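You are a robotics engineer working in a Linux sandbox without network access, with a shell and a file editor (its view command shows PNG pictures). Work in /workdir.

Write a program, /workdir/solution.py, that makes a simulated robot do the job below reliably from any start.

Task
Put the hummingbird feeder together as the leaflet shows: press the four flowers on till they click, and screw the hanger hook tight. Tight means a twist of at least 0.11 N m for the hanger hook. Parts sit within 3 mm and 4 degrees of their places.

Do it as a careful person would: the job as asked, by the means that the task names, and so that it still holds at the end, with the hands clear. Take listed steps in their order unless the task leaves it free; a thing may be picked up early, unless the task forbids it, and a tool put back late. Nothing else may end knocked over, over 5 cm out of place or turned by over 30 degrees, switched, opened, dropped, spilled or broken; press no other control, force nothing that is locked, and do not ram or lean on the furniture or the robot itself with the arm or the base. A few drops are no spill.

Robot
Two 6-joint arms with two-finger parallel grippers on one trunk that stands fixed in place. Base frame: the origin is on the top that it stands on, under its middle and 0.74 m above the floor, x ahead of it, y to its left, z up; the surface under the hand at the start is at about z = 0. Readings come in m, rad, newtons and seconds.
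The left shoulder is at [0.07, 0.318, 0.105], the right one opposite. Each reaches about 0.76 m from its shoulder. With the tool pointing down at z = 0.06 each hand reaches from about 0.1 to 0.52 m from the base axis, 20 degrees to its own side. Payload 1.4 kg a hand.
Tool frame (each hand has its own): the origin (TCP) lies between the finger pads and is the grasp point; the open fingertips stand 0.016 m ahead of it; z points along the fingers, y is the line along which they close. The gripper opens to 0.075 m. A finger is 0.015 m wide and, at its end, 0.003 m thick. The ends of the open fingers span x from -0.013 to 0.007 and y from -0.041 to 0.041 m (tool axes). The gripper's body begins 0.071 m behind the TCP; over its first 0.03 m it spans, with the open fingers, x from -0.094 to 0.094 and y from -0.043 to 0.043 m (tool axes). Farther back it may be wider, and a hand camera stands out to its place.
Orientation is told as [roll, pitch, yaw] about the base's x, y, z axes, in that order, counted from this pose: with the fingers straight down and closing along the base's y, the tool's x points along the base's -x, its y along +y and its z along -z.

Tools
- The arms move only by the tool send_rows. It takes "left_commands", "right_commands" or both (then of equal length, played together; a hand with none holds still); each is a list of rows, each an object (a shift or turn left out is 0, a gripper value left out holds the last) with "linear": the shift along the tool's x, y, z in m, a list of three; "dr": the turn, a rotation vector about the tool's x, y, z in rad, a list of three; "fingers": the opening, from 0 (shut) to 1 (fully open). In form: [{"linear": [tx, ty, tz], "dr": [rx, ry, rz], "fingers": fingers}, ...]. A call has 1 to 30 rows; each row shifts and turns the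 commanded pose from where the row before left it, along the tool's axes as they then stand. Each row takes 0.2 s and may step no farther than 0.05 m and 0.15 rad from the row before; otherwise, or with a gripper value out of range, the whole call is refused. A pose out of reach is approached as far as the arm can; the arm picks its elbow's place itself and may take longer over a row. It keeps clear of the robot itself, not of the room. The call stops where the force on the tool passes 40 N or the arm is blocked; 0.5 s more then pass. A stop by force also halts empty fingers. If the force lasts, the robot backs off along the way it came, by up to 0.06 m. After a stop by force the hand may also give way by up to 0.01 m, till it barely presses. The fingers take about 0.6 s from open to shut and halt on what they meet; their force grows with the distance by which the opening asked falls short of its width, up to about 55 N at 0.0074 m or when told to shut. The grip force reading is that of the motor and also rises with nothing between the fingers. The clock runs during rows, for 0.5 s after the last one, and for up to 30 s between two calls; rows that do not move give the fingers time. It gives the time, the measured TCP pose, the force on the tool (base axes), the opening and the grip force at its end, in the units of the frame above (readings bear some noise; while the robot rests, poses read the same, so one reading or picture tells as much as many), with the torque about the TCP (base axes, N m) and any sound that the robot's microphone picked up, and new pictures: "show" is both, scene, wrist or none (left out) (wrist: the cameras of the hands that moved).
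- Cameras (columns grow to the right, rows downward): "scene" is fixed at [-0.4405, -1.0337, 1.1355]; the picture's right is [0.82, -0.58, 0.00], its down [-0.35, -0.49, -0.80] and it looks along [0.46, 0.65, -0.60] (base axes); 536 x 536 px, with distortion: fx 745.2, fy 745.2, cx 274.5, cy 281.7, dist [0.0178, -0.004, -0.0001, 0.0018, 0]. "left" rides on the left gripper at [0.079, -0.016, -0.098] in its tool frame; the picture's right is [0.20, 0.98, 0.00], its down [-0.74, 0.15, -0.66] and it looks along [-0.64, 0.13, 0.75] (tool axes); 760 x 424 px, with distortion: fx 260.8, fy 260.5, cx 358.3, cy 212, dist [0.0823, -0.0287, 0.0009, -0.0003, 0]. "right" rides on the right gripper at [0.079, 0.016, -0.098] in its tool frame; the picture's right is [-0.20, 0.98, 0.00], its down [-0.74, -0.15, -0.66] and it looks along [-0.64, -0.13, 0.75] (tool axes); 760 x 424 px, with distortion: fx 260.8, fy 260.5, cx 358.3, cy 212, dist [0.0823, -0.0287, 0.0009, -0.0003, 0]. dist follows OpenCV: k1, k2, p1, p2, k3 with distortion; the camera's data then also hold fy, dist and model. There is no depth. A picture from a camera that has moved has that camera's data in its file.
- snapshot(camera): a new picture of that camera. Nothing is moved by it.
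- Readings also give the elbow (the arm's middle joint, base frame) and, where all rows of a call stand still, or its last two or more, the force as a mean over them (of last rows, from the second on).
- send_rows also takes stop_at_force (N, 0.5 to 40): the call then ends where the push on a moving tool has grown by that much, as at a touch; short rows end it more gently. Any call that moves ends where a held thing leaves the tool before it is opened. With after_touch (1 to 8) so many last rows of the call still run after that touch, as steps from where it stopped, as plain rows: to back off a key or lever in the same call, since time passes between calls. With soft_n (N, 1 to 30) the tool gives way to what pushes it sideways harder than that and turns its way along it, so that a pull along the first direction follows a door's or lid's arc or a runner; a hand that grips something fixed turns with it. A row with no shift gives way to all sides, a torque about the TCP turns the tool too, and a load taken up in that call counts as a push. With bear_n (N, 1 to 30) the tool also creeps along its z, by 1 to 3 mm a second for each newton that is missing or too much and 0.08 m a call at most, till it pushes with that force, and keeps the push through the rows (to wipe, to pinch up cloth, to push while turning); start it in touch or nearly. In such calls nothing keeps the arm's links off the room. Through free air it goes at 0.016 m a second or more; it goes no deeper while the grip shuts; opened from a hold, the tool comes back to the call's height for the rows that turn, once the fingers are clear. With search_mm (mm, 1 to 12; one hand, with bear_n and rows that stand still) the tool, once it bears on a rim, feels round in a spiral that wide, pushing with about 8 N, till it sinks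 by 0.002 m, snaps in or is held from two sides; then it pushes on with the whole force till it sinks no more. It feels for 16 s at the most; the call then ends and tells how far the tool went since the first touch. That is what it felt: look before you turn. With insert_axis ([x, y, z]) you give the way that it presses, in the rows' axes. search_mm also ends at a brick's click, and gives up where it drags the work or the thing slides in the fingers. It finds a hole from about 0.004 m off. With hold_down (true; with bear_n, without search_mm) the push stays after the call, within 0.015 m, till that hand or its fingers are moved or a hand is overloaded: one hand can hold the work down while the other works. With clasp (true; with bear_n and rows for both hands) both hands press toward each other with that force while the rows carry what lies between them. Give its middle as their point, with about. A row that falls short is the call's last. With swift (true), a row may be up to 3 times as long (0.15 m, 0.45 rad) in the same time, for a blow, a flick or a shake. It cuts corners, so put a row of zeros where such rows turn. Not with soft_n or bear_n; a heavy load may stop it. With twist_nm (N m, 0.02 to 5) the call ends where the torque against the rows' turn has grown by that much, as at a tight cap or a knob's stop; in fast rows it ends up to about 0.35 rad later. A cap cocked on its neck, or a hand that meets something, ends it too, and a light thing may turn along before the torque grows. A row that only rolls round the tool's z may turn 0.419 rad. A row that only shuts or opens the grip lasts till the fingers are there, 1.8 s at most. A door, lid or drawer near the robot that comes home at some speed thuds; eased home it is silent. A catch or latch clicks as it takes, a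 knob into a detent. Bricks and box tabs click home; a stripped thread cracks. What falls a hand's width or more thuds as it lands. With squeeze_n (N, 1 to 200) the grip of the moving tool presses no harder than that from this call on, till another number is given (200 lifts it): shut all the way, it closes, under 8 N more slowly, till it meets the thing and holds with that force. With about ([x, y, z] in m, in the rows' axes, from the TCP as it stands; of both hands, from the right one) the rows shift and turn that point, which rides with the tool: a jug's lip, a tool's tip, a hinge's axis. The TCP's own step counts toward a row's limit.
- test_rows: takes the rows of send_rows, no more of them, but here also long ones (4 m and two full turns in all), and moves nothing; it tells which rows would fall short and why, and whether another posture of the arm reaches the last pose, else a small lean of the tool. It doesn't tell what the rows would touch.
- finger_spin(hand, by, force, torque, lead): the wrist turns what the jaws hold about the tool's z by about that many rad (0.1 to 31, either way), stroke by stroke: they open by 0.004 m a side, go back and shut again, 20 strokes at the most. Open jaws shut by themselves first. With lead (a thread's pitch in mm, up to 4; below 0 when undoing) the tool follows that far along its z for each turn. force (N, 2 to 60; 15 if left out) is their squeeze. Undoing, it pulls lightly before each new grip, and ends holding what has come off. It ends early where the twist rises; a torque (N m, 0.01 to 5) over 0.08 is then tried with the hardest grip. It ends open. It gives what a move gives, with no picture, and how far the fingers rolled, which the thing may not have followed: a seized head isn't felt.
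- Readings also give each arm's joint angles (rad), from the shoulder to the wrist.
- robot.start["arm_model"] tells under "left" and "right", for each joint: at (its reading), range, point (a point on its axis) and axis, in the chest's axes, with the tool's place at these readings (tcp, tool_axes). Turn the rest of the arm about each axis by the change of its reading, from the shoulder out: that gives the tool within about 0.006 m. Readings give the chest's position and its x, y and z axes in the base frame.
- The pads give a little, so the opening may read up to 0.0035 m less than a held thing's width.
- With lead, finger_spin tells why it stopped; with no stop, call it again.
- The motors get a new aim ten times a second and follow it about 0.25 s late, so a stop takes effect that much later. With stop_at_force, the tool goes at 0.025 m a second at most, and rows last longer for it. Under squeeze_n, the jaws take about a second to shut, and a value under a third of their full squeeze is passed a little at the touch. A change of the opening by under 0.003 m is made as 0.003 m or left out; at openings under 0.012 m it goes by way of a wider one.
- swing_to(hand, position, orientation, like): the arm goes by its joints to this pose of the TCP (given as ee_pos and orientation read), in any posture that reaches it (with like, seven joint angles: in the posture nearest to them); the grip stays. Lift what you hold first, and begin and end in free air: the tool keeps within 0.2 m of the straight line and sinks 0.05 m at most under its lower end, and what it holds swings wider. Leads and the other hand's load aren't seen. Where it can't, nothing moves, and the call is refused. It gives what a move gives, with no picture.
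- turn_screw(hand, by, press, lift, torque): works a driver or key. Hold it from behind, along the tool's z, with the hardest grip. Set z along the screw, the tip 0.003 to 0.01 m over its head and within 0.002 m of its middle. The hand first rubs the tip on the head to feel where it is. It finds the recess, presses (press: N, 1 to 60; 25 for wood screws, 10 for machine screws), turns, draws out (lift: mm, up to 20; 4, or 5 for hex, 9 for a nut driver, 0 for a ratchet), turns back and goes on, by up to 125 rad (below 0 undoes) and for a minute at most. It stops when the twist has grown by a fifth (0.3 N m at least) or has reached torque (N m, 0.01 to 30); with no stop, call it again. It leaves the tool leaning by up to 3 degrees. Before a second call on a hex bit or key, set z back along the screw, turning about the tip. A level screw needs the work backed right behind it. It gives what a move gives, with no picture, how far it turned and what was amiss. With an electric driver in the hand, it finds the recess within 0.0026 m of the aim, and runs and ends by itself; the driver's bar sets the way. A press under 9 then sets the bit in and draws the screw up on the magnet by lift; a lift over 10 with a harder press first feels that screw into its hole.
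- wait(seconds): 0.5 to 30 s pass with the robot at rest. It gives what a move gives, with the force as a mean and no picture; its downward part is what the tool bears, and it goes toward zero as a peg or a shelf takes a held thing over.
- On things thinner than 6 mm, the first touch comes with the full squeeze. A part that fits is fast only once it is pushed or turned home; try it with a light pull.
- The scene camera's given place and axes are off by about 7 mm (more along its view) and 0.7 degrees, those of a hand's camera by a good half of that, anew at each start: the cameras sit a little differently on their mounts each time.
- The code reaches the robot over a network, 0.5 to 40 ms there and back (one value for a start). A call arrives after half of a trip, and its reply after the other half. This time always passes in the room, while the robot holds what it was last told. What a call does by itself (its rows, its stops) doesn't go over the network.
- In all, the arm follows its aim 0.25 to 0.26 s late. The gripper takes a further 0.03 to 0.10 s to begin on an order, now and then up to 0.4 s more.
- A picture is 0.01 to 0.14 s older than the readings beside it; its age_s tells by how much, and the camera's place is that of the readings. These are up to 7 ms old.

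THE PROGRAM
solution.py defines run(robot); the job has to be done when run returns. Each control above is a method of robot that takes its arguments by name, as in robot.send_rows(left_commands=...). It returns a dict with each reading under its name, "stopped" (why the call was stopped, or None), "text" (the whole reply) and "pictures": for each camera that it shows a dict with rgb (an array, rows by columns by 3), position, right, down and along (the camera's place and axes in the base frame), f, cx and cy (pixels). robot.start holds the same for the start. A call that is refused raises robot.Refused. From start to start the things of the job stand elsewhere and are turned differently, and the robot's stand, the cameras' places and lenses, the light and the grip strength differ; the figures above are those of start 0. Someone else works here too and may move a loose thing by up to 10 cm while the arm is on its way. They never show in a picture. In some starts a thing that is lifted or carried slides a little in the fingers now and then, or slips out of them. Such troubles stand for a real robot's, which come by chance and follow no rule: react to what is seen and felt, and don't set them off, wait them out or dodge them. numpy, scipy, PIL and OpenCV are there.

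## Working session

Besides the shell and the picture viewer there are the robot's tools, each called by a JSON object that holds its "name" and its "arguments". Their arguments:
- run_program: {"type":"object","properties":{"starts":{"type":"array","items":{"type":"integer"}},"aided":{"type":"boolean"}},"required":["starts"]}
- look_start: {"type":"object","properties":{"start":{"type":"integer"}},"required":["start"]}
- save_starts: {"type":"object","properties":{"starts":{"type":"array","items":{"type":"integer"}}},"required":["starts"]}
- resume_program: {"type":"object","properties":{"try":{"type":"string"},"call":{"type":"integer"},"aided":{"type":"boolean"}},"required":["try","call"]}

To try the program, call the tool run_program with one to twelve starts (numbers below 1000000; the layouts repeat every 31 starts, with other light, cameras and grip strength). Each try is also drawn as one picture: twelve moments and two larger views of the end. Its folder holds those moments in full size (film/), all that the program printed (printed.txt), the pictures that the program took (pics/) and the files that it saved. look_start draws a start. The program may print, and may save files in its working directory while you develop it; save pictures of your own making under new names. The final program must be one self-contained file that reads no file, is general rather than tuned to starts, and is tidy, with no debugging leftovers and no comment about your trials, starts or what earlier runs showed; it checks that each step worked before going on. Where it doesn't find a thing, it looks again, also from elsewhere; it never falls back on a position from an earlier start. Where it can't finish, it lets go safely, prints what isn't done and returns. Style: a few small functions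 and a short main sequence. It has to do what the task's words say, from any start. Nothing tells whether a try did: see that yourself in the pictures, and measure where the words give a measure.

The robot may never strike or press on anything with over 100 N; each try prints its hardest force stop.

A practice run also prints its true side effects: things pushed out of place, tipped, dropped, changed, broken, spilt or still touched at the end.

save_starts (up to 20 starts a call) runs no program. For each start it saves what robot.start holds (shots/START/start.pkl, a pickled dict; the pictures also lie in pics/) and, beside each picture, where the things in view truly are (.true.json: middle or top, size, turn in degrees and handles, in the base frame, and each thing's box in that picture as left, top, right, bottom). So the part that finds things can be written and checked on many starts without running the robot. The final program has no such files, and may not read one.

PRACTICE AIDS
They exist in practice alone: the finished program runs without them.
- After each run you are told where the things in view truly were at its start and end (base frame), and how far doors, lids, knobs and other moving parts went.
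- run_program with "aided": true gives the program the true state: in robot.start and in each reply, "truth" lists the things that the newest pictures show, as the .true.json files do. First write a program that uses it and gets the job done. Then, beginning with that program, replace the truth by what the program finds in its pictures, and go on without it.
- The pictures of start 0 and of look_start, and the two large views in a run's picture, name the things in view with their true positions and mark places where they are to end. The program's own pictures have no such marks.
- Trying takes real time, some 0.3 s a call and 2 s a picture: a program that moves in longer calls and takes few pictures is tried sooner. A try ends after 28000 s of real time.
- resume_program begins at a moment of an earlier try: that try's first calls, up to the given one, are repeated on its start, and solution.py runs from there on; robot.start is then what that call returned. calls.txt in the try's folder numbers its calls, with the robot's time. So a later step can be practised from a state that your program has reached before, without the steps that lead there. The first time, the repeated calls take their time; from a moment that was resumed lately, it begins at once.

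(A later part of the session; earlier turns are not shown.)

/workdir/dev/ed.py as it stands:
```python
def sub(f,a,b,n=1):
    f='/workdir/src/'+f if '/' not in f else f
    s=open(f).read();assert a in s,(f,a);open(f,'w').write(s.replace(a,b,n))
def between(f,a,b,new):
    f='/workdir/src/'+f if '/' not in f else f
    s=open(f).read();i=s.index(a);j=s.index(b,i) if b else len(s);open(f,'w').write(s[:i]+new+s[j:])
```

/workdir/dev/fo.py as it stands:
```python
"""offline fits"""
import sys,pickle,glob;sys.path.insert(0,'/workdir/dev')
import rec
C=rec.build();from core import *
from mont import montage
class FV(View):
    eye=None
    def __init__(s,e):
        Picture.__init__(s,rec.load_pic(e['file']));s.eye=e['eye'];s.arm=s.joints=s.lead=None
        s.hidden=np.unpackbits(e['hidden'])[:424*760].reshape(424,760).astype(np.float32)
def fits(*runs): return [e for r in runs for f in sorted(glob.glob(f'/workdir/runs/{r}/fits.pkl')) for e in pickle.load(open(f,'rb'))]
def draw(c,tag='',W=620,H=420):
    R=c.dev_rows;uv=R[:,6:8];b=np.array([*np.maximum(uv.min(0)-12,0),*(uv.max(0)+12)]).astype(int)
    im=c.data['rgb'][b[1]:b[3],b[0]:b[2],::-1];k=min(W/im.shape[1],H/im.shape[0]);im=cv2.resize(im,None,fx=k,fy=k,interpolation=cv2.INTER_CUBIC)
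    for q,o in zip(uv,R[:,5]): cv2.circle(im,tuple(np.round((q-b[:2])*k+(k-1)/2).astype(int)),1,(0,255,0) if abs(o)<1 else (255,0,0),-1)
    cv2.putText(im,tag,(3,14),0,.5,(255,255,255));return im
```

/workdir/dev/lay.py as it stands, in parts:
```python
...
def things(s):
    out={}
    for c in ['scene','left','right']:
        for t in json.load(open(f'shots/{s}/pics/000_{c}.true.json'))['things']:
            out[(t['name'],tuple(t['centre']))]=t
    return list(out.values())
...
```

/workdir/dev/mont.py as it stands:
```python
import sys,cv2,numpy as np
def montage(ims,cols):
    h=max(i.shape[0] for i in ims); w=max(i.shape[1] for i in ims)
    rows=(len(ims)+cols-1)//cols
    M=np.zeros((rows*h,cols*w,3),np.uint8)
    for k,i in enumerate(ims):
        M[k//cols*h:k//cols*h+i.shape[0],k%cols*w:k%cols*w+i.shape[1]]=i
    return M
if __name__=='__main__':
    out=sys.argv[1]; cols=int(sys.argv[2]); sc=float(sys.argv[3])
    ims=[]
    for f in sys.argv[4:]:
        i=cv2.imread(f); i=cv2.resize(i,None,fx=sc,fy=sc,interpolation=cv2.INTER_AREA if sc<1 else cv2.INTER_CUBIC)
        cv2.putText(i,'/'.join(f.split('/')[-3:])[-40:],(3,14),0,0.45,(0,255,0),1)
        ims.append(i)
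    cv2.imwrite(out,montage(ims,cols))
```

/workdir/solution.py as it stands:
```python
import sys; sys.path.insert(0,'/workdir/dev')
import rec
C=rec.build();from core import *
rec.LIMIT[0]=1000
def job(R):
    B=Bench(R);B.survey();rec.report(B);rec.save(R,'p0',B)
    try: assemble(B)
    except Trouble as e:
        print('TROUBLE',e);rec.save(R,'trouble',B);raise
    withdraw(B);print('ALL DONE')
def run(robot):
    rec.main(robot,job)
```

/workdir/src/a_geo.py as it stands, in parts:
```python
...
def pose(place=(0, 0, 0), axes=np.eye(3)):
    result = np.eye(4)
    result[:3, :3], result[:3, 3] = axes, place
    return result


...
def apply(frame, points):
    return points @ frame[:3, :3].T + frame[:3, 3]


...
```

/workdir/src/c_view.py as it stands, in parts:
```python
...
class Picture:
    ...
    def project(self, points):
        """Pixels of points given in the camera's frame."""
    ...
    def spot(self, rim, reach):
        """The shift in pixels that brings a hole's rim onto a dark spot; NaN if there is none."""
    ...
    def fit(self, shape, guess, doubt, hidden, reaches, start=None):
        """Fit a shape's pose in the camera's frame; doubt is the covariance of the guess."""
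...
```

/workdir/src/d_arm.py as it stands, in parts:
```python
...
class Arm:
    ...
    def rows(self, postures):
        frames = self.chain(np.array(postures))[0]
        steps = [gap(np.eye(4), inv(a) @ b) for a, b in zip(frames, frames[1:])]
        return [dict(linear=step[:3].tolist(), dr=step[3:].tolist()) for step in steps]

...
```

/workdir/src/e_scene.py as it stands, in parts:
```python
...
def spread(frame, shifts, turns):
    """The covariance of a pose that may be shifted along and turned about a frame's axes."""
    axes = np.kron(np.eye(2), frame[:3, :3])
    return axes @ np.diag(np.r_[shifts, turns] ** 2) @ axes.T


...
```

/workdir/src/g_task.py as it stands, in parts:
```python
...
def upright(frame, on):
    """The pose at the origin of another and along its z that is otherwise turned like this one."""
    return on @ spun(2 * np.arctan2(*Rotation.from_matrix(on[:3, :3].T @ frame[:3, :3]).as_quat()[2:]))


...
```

{"name": "run_program", "arguments": {"starts": [0,1,5,7,12,17,22,30], "aided": true}}

```text
start 0: the program ran to its end; ended at 859 s after 549 calls; force stops 0; side effects: none; picture: runs/024_start0/film.png
truly, at the start (base frame, m): nectar dish middle [0.377, 0.218, 0.048], turned 145.0 degrees; perch ring middle [0.338, 0.47, 0.006], turned -88.0 degrees; feeder cover middle [0.48, -0.08, 0.015], turned 178.0 degrees; ant moat middle [0.181, 0.349, 0.013], turned 2.0 degrees; feeder flower middle [0.213, 0.255, 0.008], turned -163.0 degrees; feeder flower middle [0.177, 0.188, 0.008], turned -66.0 degrees; feeder flower middle [0.193, -0.134, 0.008], turned -8.0 degrees; feeder flower middle [0.368, 0.082, 0.008], turned -72.0 degrees; hanger hook middle [0.359, 0.55, 0.019], turned 76.0 degrees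; blue pot middle [0.265, 0.812, 0.037], turned -90.0 degrees; hook block middle [0.395, 0.615, 0.01], turned -90.0 degrees; purple pot middle [0.352, 0.812, 0.037], turned -90.0 degrees; pink pot middle [0.265, 0.9, 0.037], turned -90.0 degrees; yellow plant label middle [0.441, 0.8, 0.03], turned -90.0 degrees; yellow pot middle [0.352, 0.9, 0.037], turned -90.0 degrees; pink plant label middle [0.439, 0.84, 0.03], turned -90.0 degrees
truly, at the end (base frame, m): nectar dish middle [0.35, 0.256, 0.048], turned 92.0 degrees; perch ring middle [0.351, 0.257, 0.024], turned 176.0 degrees; feeder cover middle [0.349, 0.257, 0.05], turned 169.0 degrees; ant moat middle [0.35, 0.257, 0.077], turned -128.0 degrees; feeder flower middle [0.322, 0.297, 0.054], turned -149.0 degrees; feeder flower middle [0.31, 0.23, 0.054], turned 140.0 degrees; feeder flower middle [0.377, 0.218, 0.054], turned 8.0 degrees; feeder flower middle [0.389, 0.284, 0.054], turned 41.0 degrees; hanger hook middle [0.35, 0.256, 0.149], turned -92.0 degrees; hook block middle [0.395, 0.615, 0.01], turned -90.0 degrees; feeder leaflet middle [0.61, 0.303, 0.133], turned -90.0 degrees
p0@70 p1@123 p2@160 p3@197 p4@238 p5@272 p6@320 p7@353 p8@410 s0@433 s1@443 s2@452 s3@461 s4@470 s5@479 s6@488 s7@497
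  [542 843s] roll 1.67 twist 0.35 e[0. 0. 0.] 0.0d f[-3 -3 21] w2.2 | z 90 t0 yaw -92 rel 176 dish [0.35, 0.256] t0
ALL DONE

start 1: the program ran to its end; ended at 771 s after 556 calls; force stops 0; side effects: hf hanger is still touched; picture: runs/024_start1/film.png
truly, at the start (base frame, m): nectar dish middle [0.197, -0.005, 0.048], turned -108.0 degrees; perch ring middle [0.371, 0.234, 0.006], turned -89.0 degrees; feeder cover middle [0.465, -0.269, 0.015], turned 109.0 degrees; ant moat middle [0.209, 0.234, 0.013], turned -78.0 degrees; feeder flower middle [0.224, -0.136, 0.008], turned 11.0 degrees; feeder flower middle [0.276, -0.308, 0.008], turned 105.0 degrees; feeder flower middle [0.33, -0.02, 0.008], turned 179.0 degrees; feeder flower middle [0.446, -0.069, 0.008], turned 11.0 degrees; hanger hook middle [0.222, 0.371, 0.011], turned -17.0 degrees; hook block middle [0.395, 0.415, 0.01], turned -90.0 degrees; feeder leaflet middle [0.594, 0.099, 0.133], turned -88.0 degrees; yellow plant label middle [0.441, 0.6, 0.03], turned -90.0 degrees; purple pot middle [0.352, 0.612, 0.037], turned -90.0 degrees; blue pot middle [0.265, 0.612, 0.037], turned -90.0 degrees; pink plant label middle [0.439, 0.64, 0.03], turned -90.0 degrees; label stand middle [0.44, 0.66, 0.011], turned -90.0 degrees
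truly, at the end (base frame, m): nectar dish middle [0.229, 0.087, 0.048], turned -108.0 degrees; perch ring middle [0.23, 0.087, 0.024], turned -143.0 degrees; feeder cover middle [0.23, 0.088, 0.05], turned -169.0 degrees; ant moat middle [0.229, 0.086, 0.077], turned -36.0 degrees; feeder flower middle [0.203, 0.048, 0.054], turned -27.0 degrees; feeder flower middle [0.256, 0.127, 0.054], turned -124.0 degrees; feeder flower middle [0.19, 0.114, 0.054], turned 172.0 degrees; feeder flower middle [0.27, 0.061, 0.054], turned -2.0 degrees; hanger hook middle [0.226, 0.086, 0.179], turned -49.0 degrees; feeder leaflet middle [0.594, 0.099, 0.133], turned -88.0 degrees
p0@64 p1@114 p2@150 p3@201 p4@285 p5@341 p6@449 p7@481 trouble@556
    raise Trouble(f'the {part.shape.name} is not where it was')
core.Trouble: the feeder is not where it was

start 5: the program ran to its end; ended at 189 s after 122 calls; force stops 0; side effects: hf cover is still touched; picture: runs/024_start5/film.png
truly, at the start (base frame, m): nectar dish middle [0.352, 0.097, 0.048], turned -4.0 degrees; perch ring middle [0.298, 0.348, 0.006], turned 100.0 degrees; feeder cover middle [0.481, -0.132, 0.015], turned -131.0 degrees; ant moat middle [0.462, 0.427, 0.013], turned 5.0 degrees; feeder flower middle [0.171, 0.064, 0.008], turned -36.0 degrees; feeder flower middle [0.195, 0.187, 0.008], turned -39.0 degrees; feeder flower middle [0.237, -0.152, 0.008], turned -178.0 degrees; feeder flower middle [0.335, -0.16, 0.008], turned -100.0 degrees; hanger hook middle [0.403, 0.594, 0.009], turned -110.0 degrees; feeder leaflet middle [0.609, 0.304, 0.133], turned -88.0 degrees; hook block middle [0.395, 0.515, 0.01], turned -90.0 degrees; yellow plant label middle [0.441, 0.7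, 0.03], turned -90.0 degrees; purple pot middle [0.352, 0.712, 0.037], turned -90.0 degrees
truly, at the end (base frame, m): nectar dish middle [0.352, 0.097, 0.048], turned -4.0 degrees; perch ring middle [0.353, 0.097, 0.024], turned 29.0 degrees; feeder cover middle [0.233, 0.108, 0.171], turned -74.0 degrees; ant moat middle [0.462, 0.427, 0.013], turned 5.0 degrees; feeder flower middle [0.171, 0.064, 0.008], turned -36.0 degrees; feeder flower middle [0.195, 0.187, 0.008], turned -39.0 degrees; feeder flower middle [0.237, -0.152, 0.008], turned -178.0 degrees; feeder flower middle [0.335, -0.16, 0.008], turned -100.0 degrees; hanger hook middle [0.403, 0.594, 0.009], turned -110.0 degrees; hook block middle [0.395, 0.515, 0.01], turned -90.0 degrees; feeder leaflet middle [0.609, 0.304, 0.133], turned -88.0 degrees; blue pot middle [0.265, 0.712, 0.037], turned -90.0 degrees; purple pot middle [0.352, 0.712, 0.037], turned -90.0 degrees
p0@66 p1@95 trouble@122
    raise Trouble(f'the {part.shape.name} is not where it was')
core.Trouble: the feeder is not where it was

start 7: the program ran to its end; ended at 128 s after 77 calls; force stops 0; side effects: feeder leaflet is still touched; picture: runs/024_start7/film.png
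truly, at the start (base frame, m): nectar dish middle [0.255, 0.057, 0.048], turned -99.0 degrees; perch ring middle [0.388, 0.263, 0.006], turned -85.0 degrees; feeder cover middle [0.378, -0.264, 0.015], turned 100.0 degrees; ant moat middle [0.062, 0.098, 0.013], turned 92.0 degrees; feeder flower middle [0.458, 0.09, 0.008], turned -45.0 degrees; feeder flower middle [0.405, -0.122, 0.008], turned 19.0 degrees; feeder flower middle [0.395, -0.053, 0.008], turned 138.0 degrees; feeder flower middle [0.107, -0.051, 0.008], turned -104.0 degrees; hanger hook middle [0.469, 0.21, 0.014], turned 48.0 degrees; hook block middle [0.395, 0.415, 0.01], turned -90.0 degrees; feeder leaflet middle [0.609, 0.191, 0.133], turned -90.0 degrees; yellow plant label middle [0.441, 0.6, 0.03], turned -90.0 degrees; purple pot middle [0.352, 0.612, 0.037], turned -90.0 degrees; pink plant label middle [0.439, 0.64, 0.03], turned -90.0 degrees; label stand middle [0.44, 0.66, 0.011], turned -90.0 degrees; purple plant label middle [0.439, 0.68, 0.03], turned -90.0 degrees
truly, at the end (base frame, m): nectar dish middle [0.255, 0.057, 0.048], turned -99.0 degrees; perch ring middle [0.388, 0.263, 0.006], turned -85.0 degrees; feeder cover middle [0.378, -0.264, 0.015], turned 100.0 degrees; ant moat middle [0.062, 0.098, 0.013], turned 92.0 degrees; feeder flower middle [0.458, 0.09, 0.008], turned -45.0 degrees; feeder flower middle [0.405, -0.122, 0.008], turned 19.0 degrees; feeder flower middle [0.395, -0.053, 0.008], turned 138.0 degrees; hanger hook middle [0.469, 0.21, 0.014], turned 48.0 degrees; feeder leaflet middle [0.609, 0.191, 0.133], turned -90.0 degrees; hook block middle [0.395, 0.415, 0.01], turned -90.0 degrees; purple pot middle [0.352, 0.612, 0.037], turned -90.0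 degrees; blue pot middle [0.265, 0.612, 0.037], turned -90.0 degrees
p0@67 trouble@77
    raise Trouble(f'the fingers met something by the {part.shape.name}')
core.Trouble: the fingers met something by the hanger hook

start 12: the program ran to its end; ended at 580 s after 434 calls; force stops 0; side effects: hf flower1 is still touched; picture: runs/024_start12/film.png
truly, at the start (base frame, m): nectar dish middle [0.299, 0.154, 0.048], turned -147.0 degrees; perch ring middle [0.37, 0.377, 0.006], turned -136.0 degrees; feeder cover middle [0.14, -0.117, 0.015], turned -110.0 degrees; ant moat middle [0.594, 0.426, 0.013], turned 94.0 degrees; feeder flower middle [0.166, 0.247, 0.008], turned 76.0 degrees; feeder flower middle [0.265, -0.002, 0.008], turned 88.0 degrees; feeder flower middle [0.207, 0.055, 0.008], turned 28.0 degrees; feeder flower middle [0.011, 0.101, 0.008], turned 30.0 degrees; hanger hook middle [0.723, 0.411, 0.012], turned -30.0 degrees; hook block middle [0.659, 0.368, 0.01], turned -129.0 degrees; feeder leaflet middle [0.621, 0.044, 0.133], turned -139.0 degrees; blue pot middle [0.691, 0.599, 0.037], turned -135.0 degrees; purple pot middle [0.752, 0.537, 0.037], turned -135.0 degrees
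truly, at the end (base frame, m): nectar dish middle [0.294, 0.156, 0.048], turned -146.0 degrees; perch ring middle [0.295, 0.156, 0.024], turned -169.0 degrees; feeder cover middle [0.294, 0.156, 0.05], turned -34.0 degrees; ant moat middle [0.594, 0.426, 0.013], turned 94.0 degrees; feeder flower middle [0.166, 0.247, 0.008], turned 76.0 degrees; feeder flower middle [0.319, 0.157, 0.152], turned 157.0 degrees; feeder flower middle [0.246, 0.147, 0.054], turned 179.0 degrees; feeder flower middle [0.011, 0.101, 0.008], turned 30.0 degrees; hanger hook middle [0.723, 0.411, 0.012], turned -30.0 degrees; side window handle middle [0.414, -0.405, 0.537], turned to 0.0 degrees (shut 0.0, open 90.0); feeder leaflet middle [0.621, 0.044, 0.133], turned -139.0 degrees; hook block middle [0.659, 0.368, 0.01], turned -129.0 degrees
truly, parts that move: side window handle turns from 0 (shut) to 90 (open) degrees: 0 at the start, 0 to 0 on the way, 0 at the end; side window casement turns from 0 (shut) to 80 (open) degrees: 0 at the start, 0 to 0 on the way, 0 at the end
p0@67 p1@114 p2@148 p3@185 trouble@434
    raise Trouble(f'the {part.shape.name} does not go on')
core.Trouble: the feeder flower does not go on

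start 17: the program ran to its end; ended at 361 s after 265 calls; force stops 0; side effects: none; picture: runs/024_start17/film.png
truly, at the start (base frame, m): nectar dish middle [0.38, -0.289, 0.048], turned 32.0 degrees; perch ring middle [0.34, -0.058, 0.006], turned -93.0 degrees; feeder cover middle [0.191, -0.664, 0.015], turned -152.0 degrees; ant moat middle [0.28, 0.172, 0.013], turned -107.0 degrees; feeder flower middle [0.242, -0.238, 0.008], turned 143.0 degrees; feeder flower middle [0.135, -0.261, 0.008], turned 60.0 degrees; feeder flower middle [0.227, -0.488, 0.008], turned -66.0 degrees; feeder flower middle [0.227, -0.388, 0.008], turned 174.0 degrees; hanger hook middle [0.211, -0.12, 0.009], turned -109.0 degrees; yellow plant label middle [0.441, 0.3, 0.03], turned -90.0 degrees; purple pot middle [0.352, 0.312, 0.037], turned -90.0 degrees; pink plant label middle [0.439, 0.34, 0.03], turned -90.0 degrees; purple plant label middle [0.439, 0.38, 0.03], turned -90.0 degrees; label stand middle [0.44, 0.36, 0.011], turned -90.0 degrees; yellow pot middle [0.352, 0.4, 0.037], turned -90.0 degrees; blue plant label middle [0.439, 0.42, 0.03], turned -90.0 degrees
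truly, at the end (base frame, m): nectar dish middle [0.38, -0.29, 0.048], turned 33.0 degrees; perch ring middle [0.381, -0.291, 0.024], turned -108.0 degrees; feeder cover middle [0.381, -0.291, 0.05], turned -77.0 degrees; ant moat middle [0.28, 0.172, 0.013], turned -107.0 degrees; feeder flower middle [0.34, -0.265, 0.054], turned 143.0 degrees; feeder flower middle [0.135, -0.261, 0.008], turned 60.0 degrees; feeder flower middle [0.227, -0.488, 0.008], turned -66.0 degrees; feeder flower middle [0.355, -0.332, 0.054], turned -53.0 degrees; hanger hook middle [0.147, -0.088, 0.009], turned -21.0 degrees; blue pot middle [0.265, 0.312, 0.037], turned -90.0 degrees; pink pot middle [0.265, 0.4, 0.037], turned -90.0 degrees; purple pot middle [0.352, 0.312, 0.037], turned -90.0 degrees; yellow pot middle [0.352, 0.4, 0.037], turned -90.0 degrees; feeder leaflet middle [0.62, -0.193, 0.133], turned -89.0 degrees; pink plant label middle [0.439, 0.34, 0.03], turned -90.0 degrees; purple plant label middle [0.439, 0.38, 0.03], turned -90.0 degrees
p0@68 p1@118 p2@154 p3@218 p4@253 trouble@265
    raise Trouble(f'there is no way to take the {part.shape.name}')
core.Trouble: there is no way to take the feeder flower

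start 22: the program ran to its end; ended at 1064 s after 737 calls; force stops 0; side effects: none; picture: runs/024_start22/film.png
truly, at the start (base frame, m): nectar dish middle [0.365, 0.145, 0.048], turned 175.0 degrees; perch ring middle [0.224, 0.385, 0.006], turned 87.0 degrees; feeder cover middle [0.408, -0.159, 0.015], turned -41.0 degrees; ant moat middle [0.415, 0.394, 0.013], turned -25.0 degrees; feeder flower middle [0.264, -0.137, 0.008], turned -132.0 degrees; feeder flower middle [0.132, 0.112, 0.008], turned 96.0 degrees; feeder flower middle [0.297, -0.004, 0.008], turned 39.0 degrees; hanger hook middle [0.524, 0.512, 0.009], turned 97.0 degrees; feeder leaflet middle [0.597, 0.211, 0.133], turned -93.0 degrees; hook block middle [0.435, 0.532, 0.01], turned -79.0 degrees; yellow plant label middle [0.441, 0.7, 0.03], turned -90.0 degrees; purple pot middle [0.352, 0.712, 0.037], turned -90.0 degrees
truly, at the end (base frame, m): nectar dish middle [0.387, 0.184, 0.048], turned 82.0 degrees; perch ring middle [0.387, 0.184, 0.024], turned -150.0 degrees; feeder cover middle [0.387, 0.184, 0.05], turned -13.0 degrees; ant moat middle [0.387, 0.184, 0.077], turned -160.0 degrees; feeder flower middle [0.412, 0.143, 0.054], turned -140.0 degrees; feeder flower middle [0.427, 0.21, 0.054], turned -172.0 degrees; feeder flower middle [0.347, 0.159, 0.054], turned -13.0 degrees; feeder flower middle [0.361, 0.225, 0.054], turned 19.0 degrees; hanger hook middle [0.387, 0.184, 0.149], turned -123.0 degrees; hook block middle [0.435, 0.532, 0.01], turned -79.0 degrees; feeder leaflet middle [0.597, 0.211, 0.133], turned -93.0 degrees; blue pot middle [0.265, 0.712, 0.037], turned -90.0 degrees; purple pot middle [0.352, 0.712, 0.037], turned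 -90.0 degrees
p0@72 p1@102 p2@161 p3@216 p4@249 p5@283 p6@417 p7@451 p8@576 s0@601 s1@610 s2@619 s3@629 s4@638 s5@647 s6@656 s7@665 s8@717
  [730 1048s] roll -1.30 twist 0.34 e[0. 0. 0.] 0.0d f[ 0 -2 22] w2.6 | z 90 t0 yaw -123 rel 155 dish [0.387, 0.185] t0
ALL DONE

start 30: the program ran to its end; ended at 943 s after 625 calls; force stops 0; side effects: none; picture: runs/024_start30/film.png
truly, at the start (base frame, m): nectar dish middle [0.343, 0.205, 0.048], turned -108.0 degrees; perch ring middle [0.307, 0.438, 0.006], turned -85.0 degrees; feeder cover middle [0.464, -0.05, 0.015], turned -47.0 degrees; ant moat middle [0.531, 0.594, 0.013], turned -49.0 degrees; feeder flower middle [0.196, 0.193, 0.008], turned -145.0 degrees; feeder flower middle [0.49, 0.269, 0.008], turned 21.0 degrees; feeder flower middle [0.057, 0.074, 0.008], turned 5.0 degrees; feeder flower middle [0.071, -0.091, 0.008], turned -56.0 degrees; hanger hook middle [0.428, 0.686, 0.011], turned -73.0 degrees; blue pot middle [0.265, 0.812, 0.037], turned -90.0 degrees; hook block middle [0.395, 0.615, 0.01], turned -90.0 degrees; pink pot middle [0.265, 0.9, 0.037], turned -90.0 degrees; yellow plant label middle [0.441, 0.8, 0.03], turned -90.0 degrees; yellow pot middle [0.352, 0.9, 0.037], turned -90.0 degrees; pink plant label middle [0.439, 0.84, 0.03], turned -90.0 degrees; label stand middle [0.44, 0.86, 0.011], turned -90.0 degrees
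truly, at the end (base frame, m): nectar dish middle [0.331, 0.208, 0.048], turned -143.0 degrees; perch ring middle [0.331, 0.208, 0.024], turned -157.0 degrees; feeder cover middle [0.331, 0.208, 0.05], turned -39.0 degrees; ant moat middle [0.331, 0.208, 0.077], turned -145.0 degrees; feeder flower middle [0.326, 0.256, 0.054], turned 120.0 degrees; feeder flower middle [0.335, 0.16, 0.054], turned -65.0 degrees; feeder flower middle [0.283, 0.204, 0.054], turned 124.0 degrees; feeder flower middle [0.378, 0.213, 0.054], turned 116.0 degrees; hanger hook middle [0.331, 0.208, 0.149], turned -83.0 degrees; hook block middle [0.395, 0.615, 0.01], turned -90.0 degrees; feeder leaflet middle [0.621, 0.295, 0.133], turned -90.0 degrees
p0@66 p1@97 p2@133 p3@166 p4@206 p5@260 p6@292 p7@324 p8@490 s0@510 s1@519 s2@528 s3@537 s4@546 s5@555 s6@564 s7@573
[]
ALL DONE
```

```bash
cd /workdir; for s in 5 7 17; do echo "=== $s"; grep -v "^  File\|^    [a-z~^ ]" runs/024_start$s/log.txt | tail -22 | cut -c1-150; done
```

```text
=== 5
   spot feeder 0.84 0.84 [-0.   0.   1.5]
  [95 152s] done e[0. 0. 0.] 0.0d f[ 1  0 -4] w74.9 | true z 18 tilt 0 off [1 0] dish [0.352, 0.097] t0
== checkpoint p1 call 95 t 152 cpu 13 real 207
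 awkward 0.0
 take feeder cover right cost 1.42 pitch 30 [ 0.36  0.45  1.66  0.58  1.53 -0.12]
   vantage [0.04 0.   0.  ] -0.92
   spot feeder cover 0.99 0.99 [ 4.6  4.6 -9.2]
  [104 168s] down 25 e[-1.  -0.4 -1.9] 0.5d f[ 0 -1  4] w52.1 
  [105 170s] down 12 e[-1.1 -0.3 -4.1] 0.5d f[1 0 3] w52.1 
  [106 171s] down 0 e[-0.7  0.8 -2.3] 0.7d f[0 0 3] w52.1 
  [107 172s] shut e[-0.3  0.8 -2.6] 0.6d f[1 1 6] w32.9 | true z 0 tilt 0
   vantage [0.   0.12 0.  ] -0.41
   held 0.94 [  0.    1.1  -1.  -26.6  -2.7 -44.9]
   spot feeder 0.39 0.74 [-4.5  9.3  1. ]
   held 0.95 [-0.   0.   0.1  0.2 -0.5 -0.4]
   spot feeder 0.37 0.79 [-2.1 10.7  1.4]
   held 0.91 [ 0.1 -0.  -0.2 -0.2 -0.7 -0.7]
   spot feeder 0.39 0.72 [-1.9 10.5  2.3]
TROUBLE the feeder is not where it was
== checkpoint trouble call 122 t 189 cpu 16 real 267
Traceback (most recent call last):
core.Trouble: the feeder is not where it was
=== 7
chi 2.47 14.0 [('dish', 3.9), ('ring', 1.7), ('over', 6.8)]
chi 1.24 14.0 [('dish', 3.9), ('ring', 1.7), ('over', 6.8), ('ower', 4.0), ('ower', 3.6), ('ower', 2.8), ('ower', 2.5), ('moat', 3.7), ('hook', 0.7)]
 dish [-9. -1.];  ring [-3. 13.]; cover [-16. -10.]; lower [-9. -6.]; lower [-12.  -2.]; lower [-12.  -7.]; lower [-8. -6.];  moat [-9.  1.];  hook [-
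== checkpoint p0 call 67 t 103 cpu 13 real 137
 take hanger hook left cost 2.42 pitch 0 [ 0.25  0.78  1.17  1.19  1.53 -0.41]
   vantage [0. 0. 0.] -0.9
   spot hanger hook 0.87 0.87 [2.2 3.2 1.3]
  [75 125s] down 25 e[ 1.6 -0.8  1.1] 0.3d f[11 -5  1] w24.4 
  [76 127s] down 13 e[-1.5 -0.   2.4] 0.2d f[10 -4  1] w24.4 
  [77 128s] down 0 e[-2.2  0.1 13. ] 0.2d f[-2 -1  9] w24.1 
TROUBLE the fingers met something by the hanger hook
== checkpoint trouble call 77 t 128 cpu 14 real 165
Traceback (most recent call last):
core.Trouble: the fingers met something by the hanger hook
=== 17
 take feeder flower right cost 26.73 pitch 20 [ 0.52 -1.14  2.74  1.13  1.54 -0.05]
   barred [ 0.52 -1.14  2.74  1.13  1.54 -0.05]
 take feeder flower right cost 27.34 pitch 10 [ 0.49 -0.86  2.7   1.07  1.58  0.18]
   barred [ 0.49 -0.86  2.7   1.07  1.58  0.18]
 take feeder flower right cost 27.34 pitch 10 [ 0.56 -0.86  2.7   1.07  1.5  -0.27]
   barred [ 0.56 -0.86  2.7   1.07  1.5  -0.27]
 take feeder flower right cost 28.63 pitch 20 [ 0.61 -1.12  2.74  1.13  1.66  0.29]
   barred [ 0.61 -1.12  2.74  1.13  1.66  0.29]
 take feeder flower right cost 28.63 pitch 20 [ 0.42 -1.12  2.74  1.13  1.42 -0.39]
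   barred [ 0.42 -1.12  2.74  1.13  1.42 -0.39]
 take feeder flower right cost 29.36 pitch 20 [ 0.7  -1.08  2.74  1.15  1.76  0.62]
   barred [ 0.7  -1.08  2.74  1.15  1.76  0.62]
 take feeder flower right cost 29.37 pitch 30 [ 1.02 -1.34  2.77  1.25  1.89  0.64]
   barred [ 1.02 -1.34  2.77  1.25  1.89  0.64]
 take feeder flower right cost 29.43 pitch 30 [-0.01 -1.32  2.76  1.26  1.18 -0.78]
   barred [-0.01 -1.32  2.76  1.26  1.18 -0.78]
 take feeder flower right cost 29.71 pitch -10 [ 0.79 -0.39  2.59  1.06  1.59 -0.3 ]
   barred [ 0.79 -0.39  2.59  1.06  1.59 -0.3 ]
TROUBLE there is no way to take the feeder flower
== checkpoint trouble call 265 t 358 cpu 27 real 579
Traceback (most recent call last):
core.Trouble: there is no way to take the feeder flower
```

```bash
cd /workdir; python dev/mont.py /tmp/m.png 3 1 $(ls runs/024_start5/fit*.jpg | tail -6) ; ls runs/024_start7/film | tail -3
```

```text
09_98s.png
10_116s.png
11_128s.png
```

View /tmp/m.png

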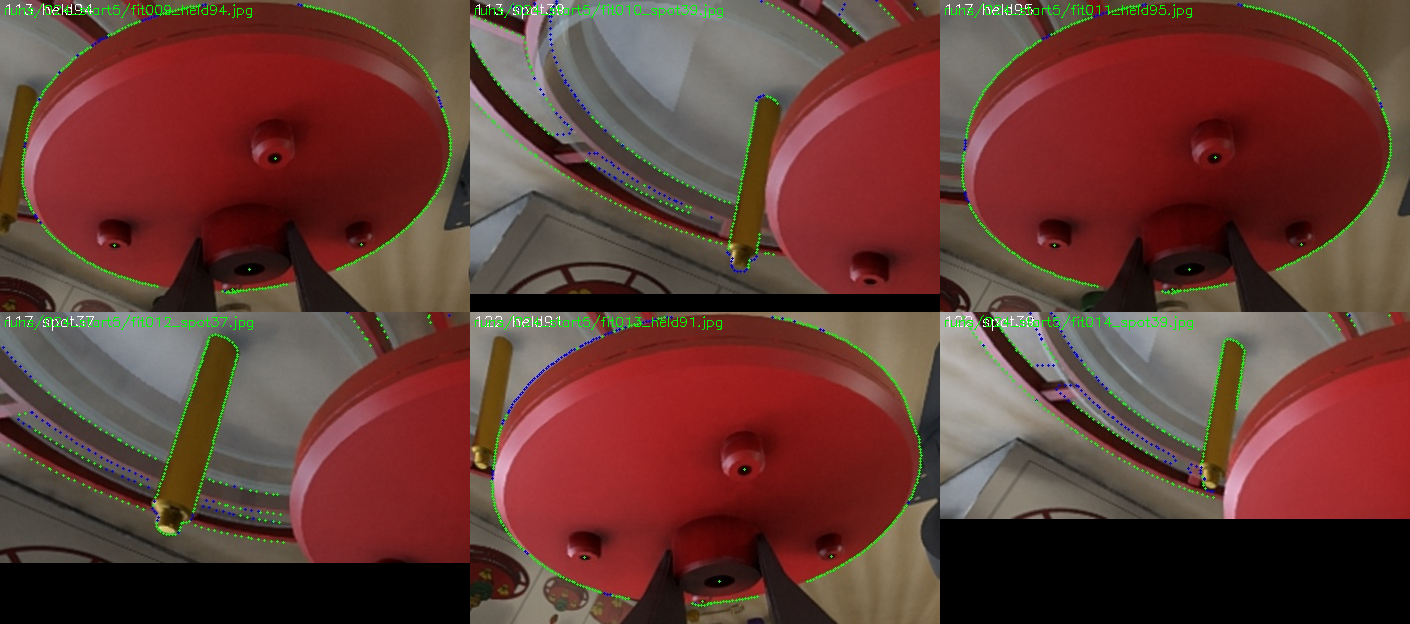

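```bash
cd /workdir; grep -v "^  File\|^    [a-z~^ ]" runs/024_start1/log.txt | tail -12 | cut -c1-130; echo; sed -n '/checkpoint p3/,$p' runs/024_start12/log.txt | head -48 | cut -c1-140; python - <<'E'
import sys;sys.path.insert(0,'dev')
from lay import *
o=[]
for s in range(31):
    for t in things(s):
        if any(k in t['name'] for k in('flower','moat','hanger','cover')):
            c=np.array(t['centre'][:2]);r=min(np.hypot(*(c-(.06,y))) for y in(.3,-.3));m=np.hypot(*c)
            if r<.135 or m<.125 or r>.55: o.append((s,t['name'][-5:],round(r,3),round(m,2)))
print(*[' '.join(map(str,x))+';' for x in o])
E
```

```text
  [541 755s] shut e[ 0.9  0.  -1. ] 0.2d f[-1 -1  4] w3.4 | true z 0 tilt 0
   vantage [ 0.04 -0.06  0.  ] -0.68
   held 0.71 [ -5.   -0.5  -0.2  14.3 -18.3  26.5]
   spot feeder 0.54 0.63 [ 0.  -0.7  0.6]
   held 0.85 [ -1.5  -0.3   0.8  20.5 -68.5  64.8]
   spot feeder 0.0 0.71 [-1.  -0.3  0.8]
   held 0.74 [-0.1 -0.1  0.3 19.2 -9.2 67.8]
   spot feeder 0.0 0.72 [-0.3 -0.6  1.3]
TROUBLE the feeder is not where it was
== checkpoint trouble call 556 t 771 cpu 40 real 1197
Traceback (most recent call last):
core.Trouble: the feeder is not where it was

== checkpoint p3 call 185 t 265 cpu 18 real 401
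 awkward 0.0
 take feeder flower left cost 0.26 pitch 10 [ 0.99  0.38  1.75  0.79  1.53 -0.05]
   vantage [0. 0. 0.] -0.98
   spot feeder flower 0.96 0.96 [ 0.7 -0.7 -0.4]
  [194 276s] down 27 e[ 1.4 -1.   0.1] 0.5d f[2 1 3] w50.1 
  [195 277s] down 13 e[-0.2 -1.8  0.6] 0.3d f[ 1 -1  4] w50.1 
  [196 278s] down 0 e[-0.6 -0.6 -0. ] 0.4d f[-1  1  3] w50.1 
  [197 279s] shut e[-0.5 -0.8 -0. ] 0.4d f[-1 -1  7] w28.3 | true z 0 tilt 1
   vantage [ 0.04 -0.06  0.  ] -0.75
   held 0.97 [ 0.2 -0.8  2.1 -0.9 17.7 -4. ]
   spot feeder 0.71 0.71 [ 0.5 -0.9  0.1]
   held 0.96 [-0.9  0.2  1.7  4.6 -6.2 -7.1]
   spot feeder 0.84 0.84 [-0.4  0.1 -0.5]
  [210 297s] down 12 e[ 2.2 -0.5  1.8] 0.4d f[ 2 -2  2] w28.3 | true z 64 tilt 2 off [ 0 -2] dish [0.3, 0.153] t0
  [211 298s] down 4 e[ 0.1 -0.9  2.3] 0.5d f[ 5 -3  2] w28.3 | true z 56 tilt 2 off [-2 -3] dish [0.3, 0.153] t0
  [212 299s] down -4 e[ 0.5 -1.8  6.9] 0.9d f[ 1 -1 10] w28.3 | true z 53 tilt 2 off [-1 -3] dish [0.3, 0.153] t0
  [213 301s] press 7 e[ 0.6 -0.4 -0.2] 0.2d f[ 1 -1 10] w28.3 | true z 53 tilt 2 off [-1 -3] dish [0.3, 0.153] t0
  [214 302s] press 12 e[-0.3 -0.2 -0.9] 0.2d f[-1  1 13] w28.3 | true z 53 tilt 2 off [-1 -3] dish [0.3, 0.153] t0
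  [215 304s] press 16 e[-0.3  0.6 -1.7] 0.4d f[-1  1 16] w28.3 | true z 53 tilt 2 off [-1 -3] dish [0.3, 0.153] t0
  [216 305s] press 20 e[-0.7  0.4 -2.1] 0.6d f[-1  0 21] w28.3 | true z 53 tilt 2 off [-1 -3] dish [0.3, 0.153] t0
  [217 307s] press 24 e[-2.5  0.5 -5.4] 1.3d f[-1  0 22] w28.3 | true z 53 tilt 2 off [-1 -3] dish [0.3, 0.153] t0
  [218 308s] press 28 e[-3.7  1.  -7.2] 1.7d f[-1  0 26] w28.3 | true z 53 tilt 2 off [-1 -2] dish [0.3, 0.153] t0
   held 0.99 [-0.8  0.1  1.4  2.1  4.1 -1.3]
   spot feeder 0.8 0.8 [ 0.9  0.4 -0.2]
  [224 315s] down 14 e[ 1.  -1.3  1.8] 0.2d f[ 6 -4  2] w28.3 | true z 66 tilt 2 off [-1 -3] dish [0.3, 0.153] t0
  [225 316s] down 5 e[ 0.3 -1.2  1.7] 0.3d f[ 4 -3  2] w28.3 | true z 57 tilt 2 off [-2 -2] dish [0.3, 0.153] t0
  [226 317s] down -4 e[-0.3 -0.1  5.6] 0.3d f[ 0 -2  8] w28.3 | true z 53 tilt 2 off [-3 -1] dish [0.3, 0.153] t0
  [227 319s] press 7 e[ 0.1 -0.6 -0.6] 0.1d f[-1  1  8] w28.3 | true z 53 tilt 2 off [-3 -1] dish [0.3, 0.153] t0
  [228 320s] press 12 e[-0.2 -0.3 -1.1] 0.1d f[-2  0 13] w28.3 | true z 53 tilt 2 off [-3 -1] dish [0.3, 0.154] t0
  [229 322s] press 16 e[-0.8 -0.1 -1.7] 0.3d f[-2  1 16] w28.3 | true z 53 tilt 2 off [-3 -1] dish [0.3, 0.154] t0
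  [230 323s] press 20 e[-1.6 -0.3 -2. ] 0.5d f[-3  1 21] w28.3 | true z 52 tilt 2 off [-3 -1] dish [0.3, 0.154] t0
  [231 325s] press 24 e[-2.7  1.1 -5.3] 1.1d f[-1  0 22] w28.3 | true z 52 tilt 2 off [-3 -1] dish [0.3, 0.154] t0
  [232 326s] press 28 e[-3.8  1.1 -7.3] 1.5d f[-1  0 24] w28.3 | true z 52 tilt 2 off [-3 -1] dish [0.3, 0.154] t0
   held 0.96 [-0.9  0.2  1.3  6.7  2.5  2.3]
   spot feeder 0.84 0.84 [-0.1  0.1 -0. ]
  [238 333s] down 13 e[1.5 0.1 2.8] 0.5d f[ 6 -2  1] w28.3 | true z 67 tilt 2 off [-2 -3] dish [0.3, 0.154] t0
  [239 334s] down 4 e[ 1.5 -0.9  2.2] 0.8d f[ 5 -2  2] w28.3 | true z 58 tilt 3 off [-2 -3] dish [0.3, 0.154] t0
  [240 335s] down -4 e[ 0.4 -1.3  4.7] 0.6d f[0 0 7] w28.3 | true z 52 tilt 3 off [-3 -3] dish [0.3, 0.154] t0
  [241 337s] press 7 e[ 0.1  0.6 -0.7] 0.2d f[-2  1  8] w28.3 | true z 52 tilt 3 off [-3 -3] dish [0.3, 0.154] t0
  [242 338s] press 12 e[-0.6 -0.4 -1.2] 0.2d f[-2  2 12] w28.3 | true z 52 tilt 3 off [-3 -3] dish [0.3, 0.154] t0
  [243 340s] press 16 e[-0.5  0.6 -1.7] 0.3d f[ 0  0 18] w28.3 | true z 52 tilt 3 off [-3 -3] dish [0.3, 0.154] t0
  [244 341s] press 20 e[-0.9  1.4 -2.2] 0.4d f[-2  2 20] w28.3 | true z 52 tilt 3 off [-3 -2] dish [0.3, 0.154] t0
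  [245 343s] press 24 e[-2.5  1.5 -5.2] 1.2d f[ 0  0 22] w28.3 | true z 52 tilt 3 off [-3 -2] dish [0.3, 0.154] t0
  [246 344s] press 28 e[-4.   1.8 -7.2] 1.6d f[-1 -1 25] w28.3 | true z 52 tilt 3 off [-3 -2] dish [0.3, 0.154] t0
   held 0.97 [ -1.    0.2   1.3   4.2 -22.2  12.4]
   spot feeder 0.8 0.8 [ 0.7  0.4 -0.5]
  [252 351s] down 14 e[-0.5 -2.5  1.2] 0.3d f[-2 -2  2] w28.3 | true z 68 tilt 1 off [-4 -2] dish [0.3, 0.154] t0
0  moat 0.131 0.39; 2 lower 0.112 0.27; 3 lower 0.232 0.09; 7  moat 0.202 0.12; 7 lower 0.253 0.12; 8  moat 0.112 0.39; 8 lower 0.127 0.31; 9  moat 0.569 0.78; 9 lower 0.134 0.33; 9 lower 0.195 0.12; 12 lower 0.119 0.3; 12 lower 0.205 0.1; 12  hook 0.672 0.83; 16 lower 0.198 0.11; 17 lower 0.085 0.29; 18 lower 0.249 0.11; 19  moat 0.132 0.42; 20 lower 0.28 0.08; 23 lower 0.262 0.1; 23  hook 0.583 0.82; 24  moat 0.631 0.69; 24  hook 0.72 0.77; 25  moat 0.59 0.83; 28 lower 0.097 0.27; 29  moat 0.211 0.11; 29 lower 0.102 0.29; 30  moat 0.555 0.8; 30 lower 0.226 0.09; 30 lower 0.209 0.12;
```

```bash
cd /workdir; python - <<'E'
import cv2
a=cv2.imread('runs/024_start7/film.png');print(a.shape);cv2.imwrite('/tmp/m.png',a[600:])
E
```

```text
(1000, 1280, 3)
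```

View /tmp/m.png

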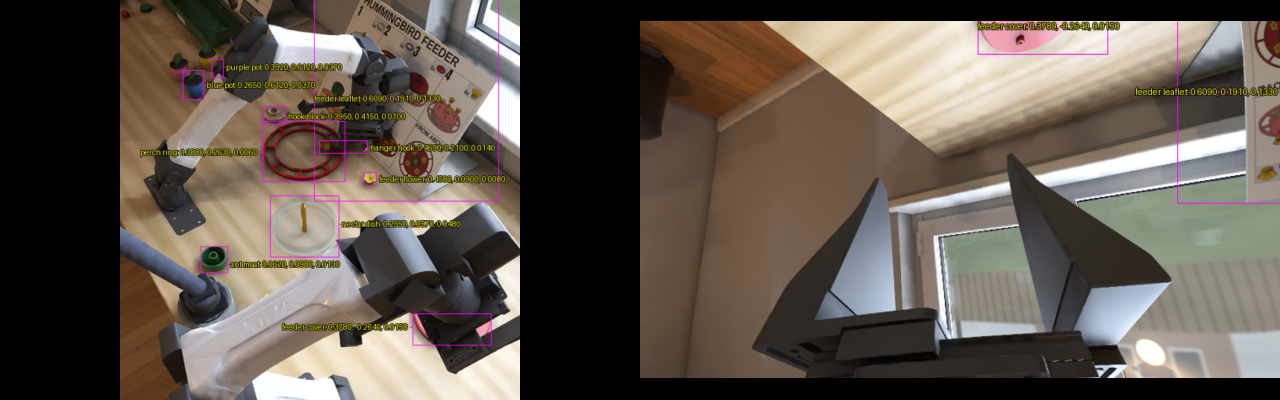

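```bash
cd /workdir; grep "^   held" runs/024_start12/log.txt | sed -n '6,32p' | awk '{printf "%s | ", $0}' | sed 's/  */ /g; s/held//g' | cut -c1-1500; echo; (time python dev/at.py runs/024_start12) 2>&1 | tail -4; cat > /tmp/t.py <<'E'
import sys;sys.path.insert(0,'/workdir/dev')
from fo import *
E=[e for e in fits('024_start12') if e['by']=='glance' and e['name']=='feeder flower']
ims=[]
for e in E[2:5]+E[-1:]:
    v=FV(e);eye=v.eye;frame=inv(eye)@e['guess'];axes=np.kron(np.eye(2),eye[:3,:3]);d=axes.T@e['doubt']@axes
    f=v.fit(FLOWER,frame,d+spread(frame,(0,0,0),(0,0,.3)),v.hidden,(3,2,2),e['frame'])
    los=np.r_[f.frame[:3,3]/norm(f.frame[:3,3]),0,0,0]
    print(e['n'],(1e3*(e['mount']@e['frame'])[:3,3]).round(1),round(f.share,2),v.dev_swell,'sigma along sight',1e3*(los@f.information@los)**-.5,1e3*np.sqrt(np.diag(inv(f.information+np.diag([1,1,1,100,100,100]))))[:3])
    ims.append(draw(v,str(e['n']),400,300))
cv2.imwrite('/tmp/m.png',montage(ims,4))
E
python /tmp/t.py
```

```text
  0.95 [ 0.3 -0.1 -0.5 0. -1.6 0.4] |  0.93 [-1.2 -0.9 3.4 7. 2.3 23.4] |  0.95 [ -1.9 0.3 3. -4.7 19.5 -1261.3] |  0.97 [ 0.2 -0.8 2.1 -0.9 17.7 -4. ] |  0.96 [-0.9 0.2 1.7 4.6 -6.2 -7.1] |  0.99 [-0.8 0.1 1.4 2.1 4.1 -1.3] |  0.96 [-0.9 0.2 1.3 6.7 2.5 2.3] |  0.97 [ -1. 0.2 1.3 4.2 -22.2 12.4] |  0.97 [ -1.4 0.3 2.1 -13.8 -5.4 -34.8] |  0.94 [-1.4 0.4 2.3 6.7 2.4 10.8] |  0.97 [ -1.3 0.3 1.6 2. -10.8 13.3] |  0.82 [ -1.1 0.2 2.6 -219.4 24.7 -1277.9] |  0.74 [ -1.3 0.2 2.1 2.6 8.2 -27.9] |  0.69 [-1.3 0.3 2.2 2.9 0.2 20.3] |  0.66 [ -0.9 0.2 1.2 6.2 -9.2 -16. ] |  0.65 [ -0.8 0.2 1.2 -4.8 -4.6 -18.2] |  0.62 [-0.4 0. 0.5 4.8 3.9 32.5] |  0.66 [ -0.4 0.2 0.4 10.3 -16.6 41.7] |  0.66 [ -0.1 -0. 0.3 -14.6 17.2 -27.6] |  0.61 [ -0.5 0. 0.6 0.6 -11.5 22. ] |  0.6 [-0.2 0.1 0.4 -2.2 -4.1 3.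 ] |  0.65 [ -0.3 0.1 0.4 -11.3 5. 5. ] |  0.62 [ -0.2 0.1 0.4 -1.9 -12.3 -18.8] |  0.63 [ -0.1 0.1 0.4 -8.4 21.7 -25.7] | 


real	0m24.710s
user	0m24.511s
sys	0m0.112s
203 [ 1.   0.1 22.8] 0.96 0.19322466243595535 sigma along sight 0.4585596619796967 [0.19325934 0.23697069 0.85824265]
209 [ 0.1  0.2 24.4] 0.99 0.28145211649561996 sigma along sight 0.47156658427929093 [0.20214458 0.22849963 0.82070078]
223 [-0.7  0.4 25.9] 0.99 0.23268520157914852 sigma along sight 0.4758590530108236 [0.18722383 0.22870288 0.75731483]
422 [-14.1   3.5  47.3] 0.65 0.19040674261695634 sigma along sight 0.929006441346615 [0.25389574 0.61843942 1.71896887]
```

View /tmp/m.png

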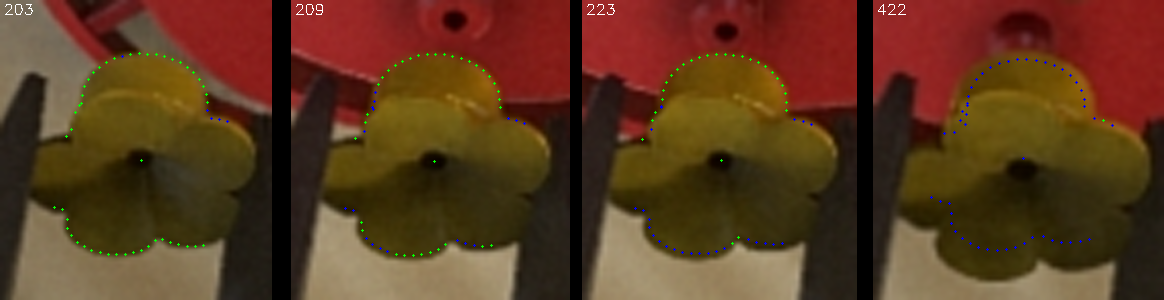

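```bash
cd /workdir; cat > /tmp/e.py <<'E'
import sys;sys.path.insert(0,'/workdir/dev')
from ed import *
between('c_view.py',"                found = np.c_[[hole.mean(0)]","        for colour, pieces in shape.layers:","""                middle = [hole.mean(0)] * 2
                found = np.c_[middle, np.eye(2), self.spot(rim, reach), self.project(apply(frame, middle)), [0, 0]]
                rows.append(np.tile(found, (8, 1)))
""")
E
python /tmp/e.py; (python dev/at.py runs/024_start0 & python dev/at.py runs/024_start30; wait; python dev/at.py runs/024_start22 & python dev/at.py runs/024_start1; wait) 2>&1 | tail -4; cat > /tmp/t.py <<'E'
import sys;sys.path.insert(0,'/workdir/dev')
from fo import *
from dataclasses import replace
for run in ('024_start12','024_start0','024_start30','024_start22','024_start1'):
    F=fits(run);o=[]
    for p,e in zip(F,F[1:]):
        if not(e['by']=='glance' and e['name']=='feeder flower' and p['name']=='feeder flower' and p['by']!='glance'): continue
        v=FV(e);eye=v.eye;frame=inv(eye)@e['guess'];axes=np.kron(np.eye(2),eye[:3,:3]);d=axes.T@e['doubt']@axes+spread(frame,(0,0,0),(0,0,.3))
        g=(e['mount']@frame)[:3,3];fr=pose(frame[:3,3],upright(e['frame'],frame)[:3,:3])
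        f=v.fit(FLOWER,fr,d,v.hidden,(5,3,2,2),e['frame']);f2=v.fit(replace(FLOWER,vague=.003),fr,d+np.diag([1e-4]*3+[0]*3),v.hidden,(3,2,2),f.frame)
        o.append('g%s old%s new%s ml%s'%tuple(str((1e3*x).round(1).tolist()).replace(' ','') for x in (g,(e['mount']@e['frame'])[:3,3]-g,(e['mount']@f.frame)[:3,3]-g,(e['mount']@f2.frame)[:3,3]-g)))
    print(run,*o,sep='\n  ')
E
python /tmp/t.py
```

```text
024_start12
  g[-1.4,1.0,18.7] old[-1.2,-0.9,3.4] new[0.8,-1.3,0.3] ml[-0.3,-1.2,1.9]
  g[0.8,0.9,20.7] old[0.2,-0.8,2.1] new[1.4,-1.1,0.3] ml[1.1,-1.0,0.8]
024_start0
  g[-0.7,-0.5,16.9] old[0.4,0.1,1.1] new[1.0,-0.1,0.2] ml[-0.3,0.2,2.1]
  g[-1.5,1.0,18.5] old[1.4,-1.4,-1.4] new[0.3,-1.2,0.2] ml[-0.3,-1.0,1.1]
  g[-3.5,0.1,16.7] old[0.4,-0.3,1.8] new[1.5,-0.5,0.3] ml[-0.3,-0.1,3.0]
  g[-0.2,-1.2,17.3] old[2.0,0.6,-0.8] new[1.2,0.7,0.2] ml[-0.5,1.1,3.0]
024_start30
  g[-2.5,-0.2,16.9] old[0.5,-0.2,0.7] new[0.8,-0.3,0.2] ml[-2.1,0.2,4.2]
  g[-1.2,1.0,16.9] old[1.8,-1.5,0.3] new[1.7,-1.3,0.4] ml[0.3,-1.3,2.5]
  g[6.5,1.3,18.2] old[0.4,-1.4,0.2] new[0.4,-1.3,0.2] ml[-2.0,-0.9,3.9]
  g[-2.1,0.5,16.9] old[-0.7,-0.2,2.6] new[1.0,-0.5,0.2] ml[-0.2,-0.3,2.0]
  g[-5.9,-0.3,20.4] old[-0.2,0.6,-0.1] new[-0.2,0.5,-0.1] ml[1.0,0.3,-1.8]
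024_start22
  g[-1.8,-0.1,20.7] old[0.8,-0.0,-1.3] new[-0.2,0.1,-0.0] ml[-0.6,0.2,0.6]
  g[-2.1,0.7,21.7] old[0.0,-0.4,0.5] new[0.4,-0.5,0.1] ml[1.4,-0.7,-1.3]
  g[1.7,0.2,20.2] old[0.2,-0.2,0.6] new[0.7,-0.2,0.1] ml[0.3,-0.1,0.5]
  g[-1.5,-1.0,13.6] old[3.7,-0.1,-0.5] new[2.9,0.1,0.6] ml[-0.1,0.6,4.6]
024_start1
  g[-0.7,-0.6,21.2] old[-0.2,0.5,-0.0] new[-0.2,0.5,-0.1] ml[1.8,0.2,-3.1]
  g[-1.1,0.4,18.4] old[2.4,0.5,0.1] new[2.2,0.5,0.4] ml[-0.3,-0.1,4.2]
  g[-0.2,0.0,16.4] old[2.0,0.8,-0.0] new[1.6,0.8,0.4] ml[-3.2,-0.2,7.7]
  g[-0.1,-0.2,19.5] old[3.1,1.1,-0.5] new[2.4,1.1,0.5] ml[-1.8,0.2,6.9]
```

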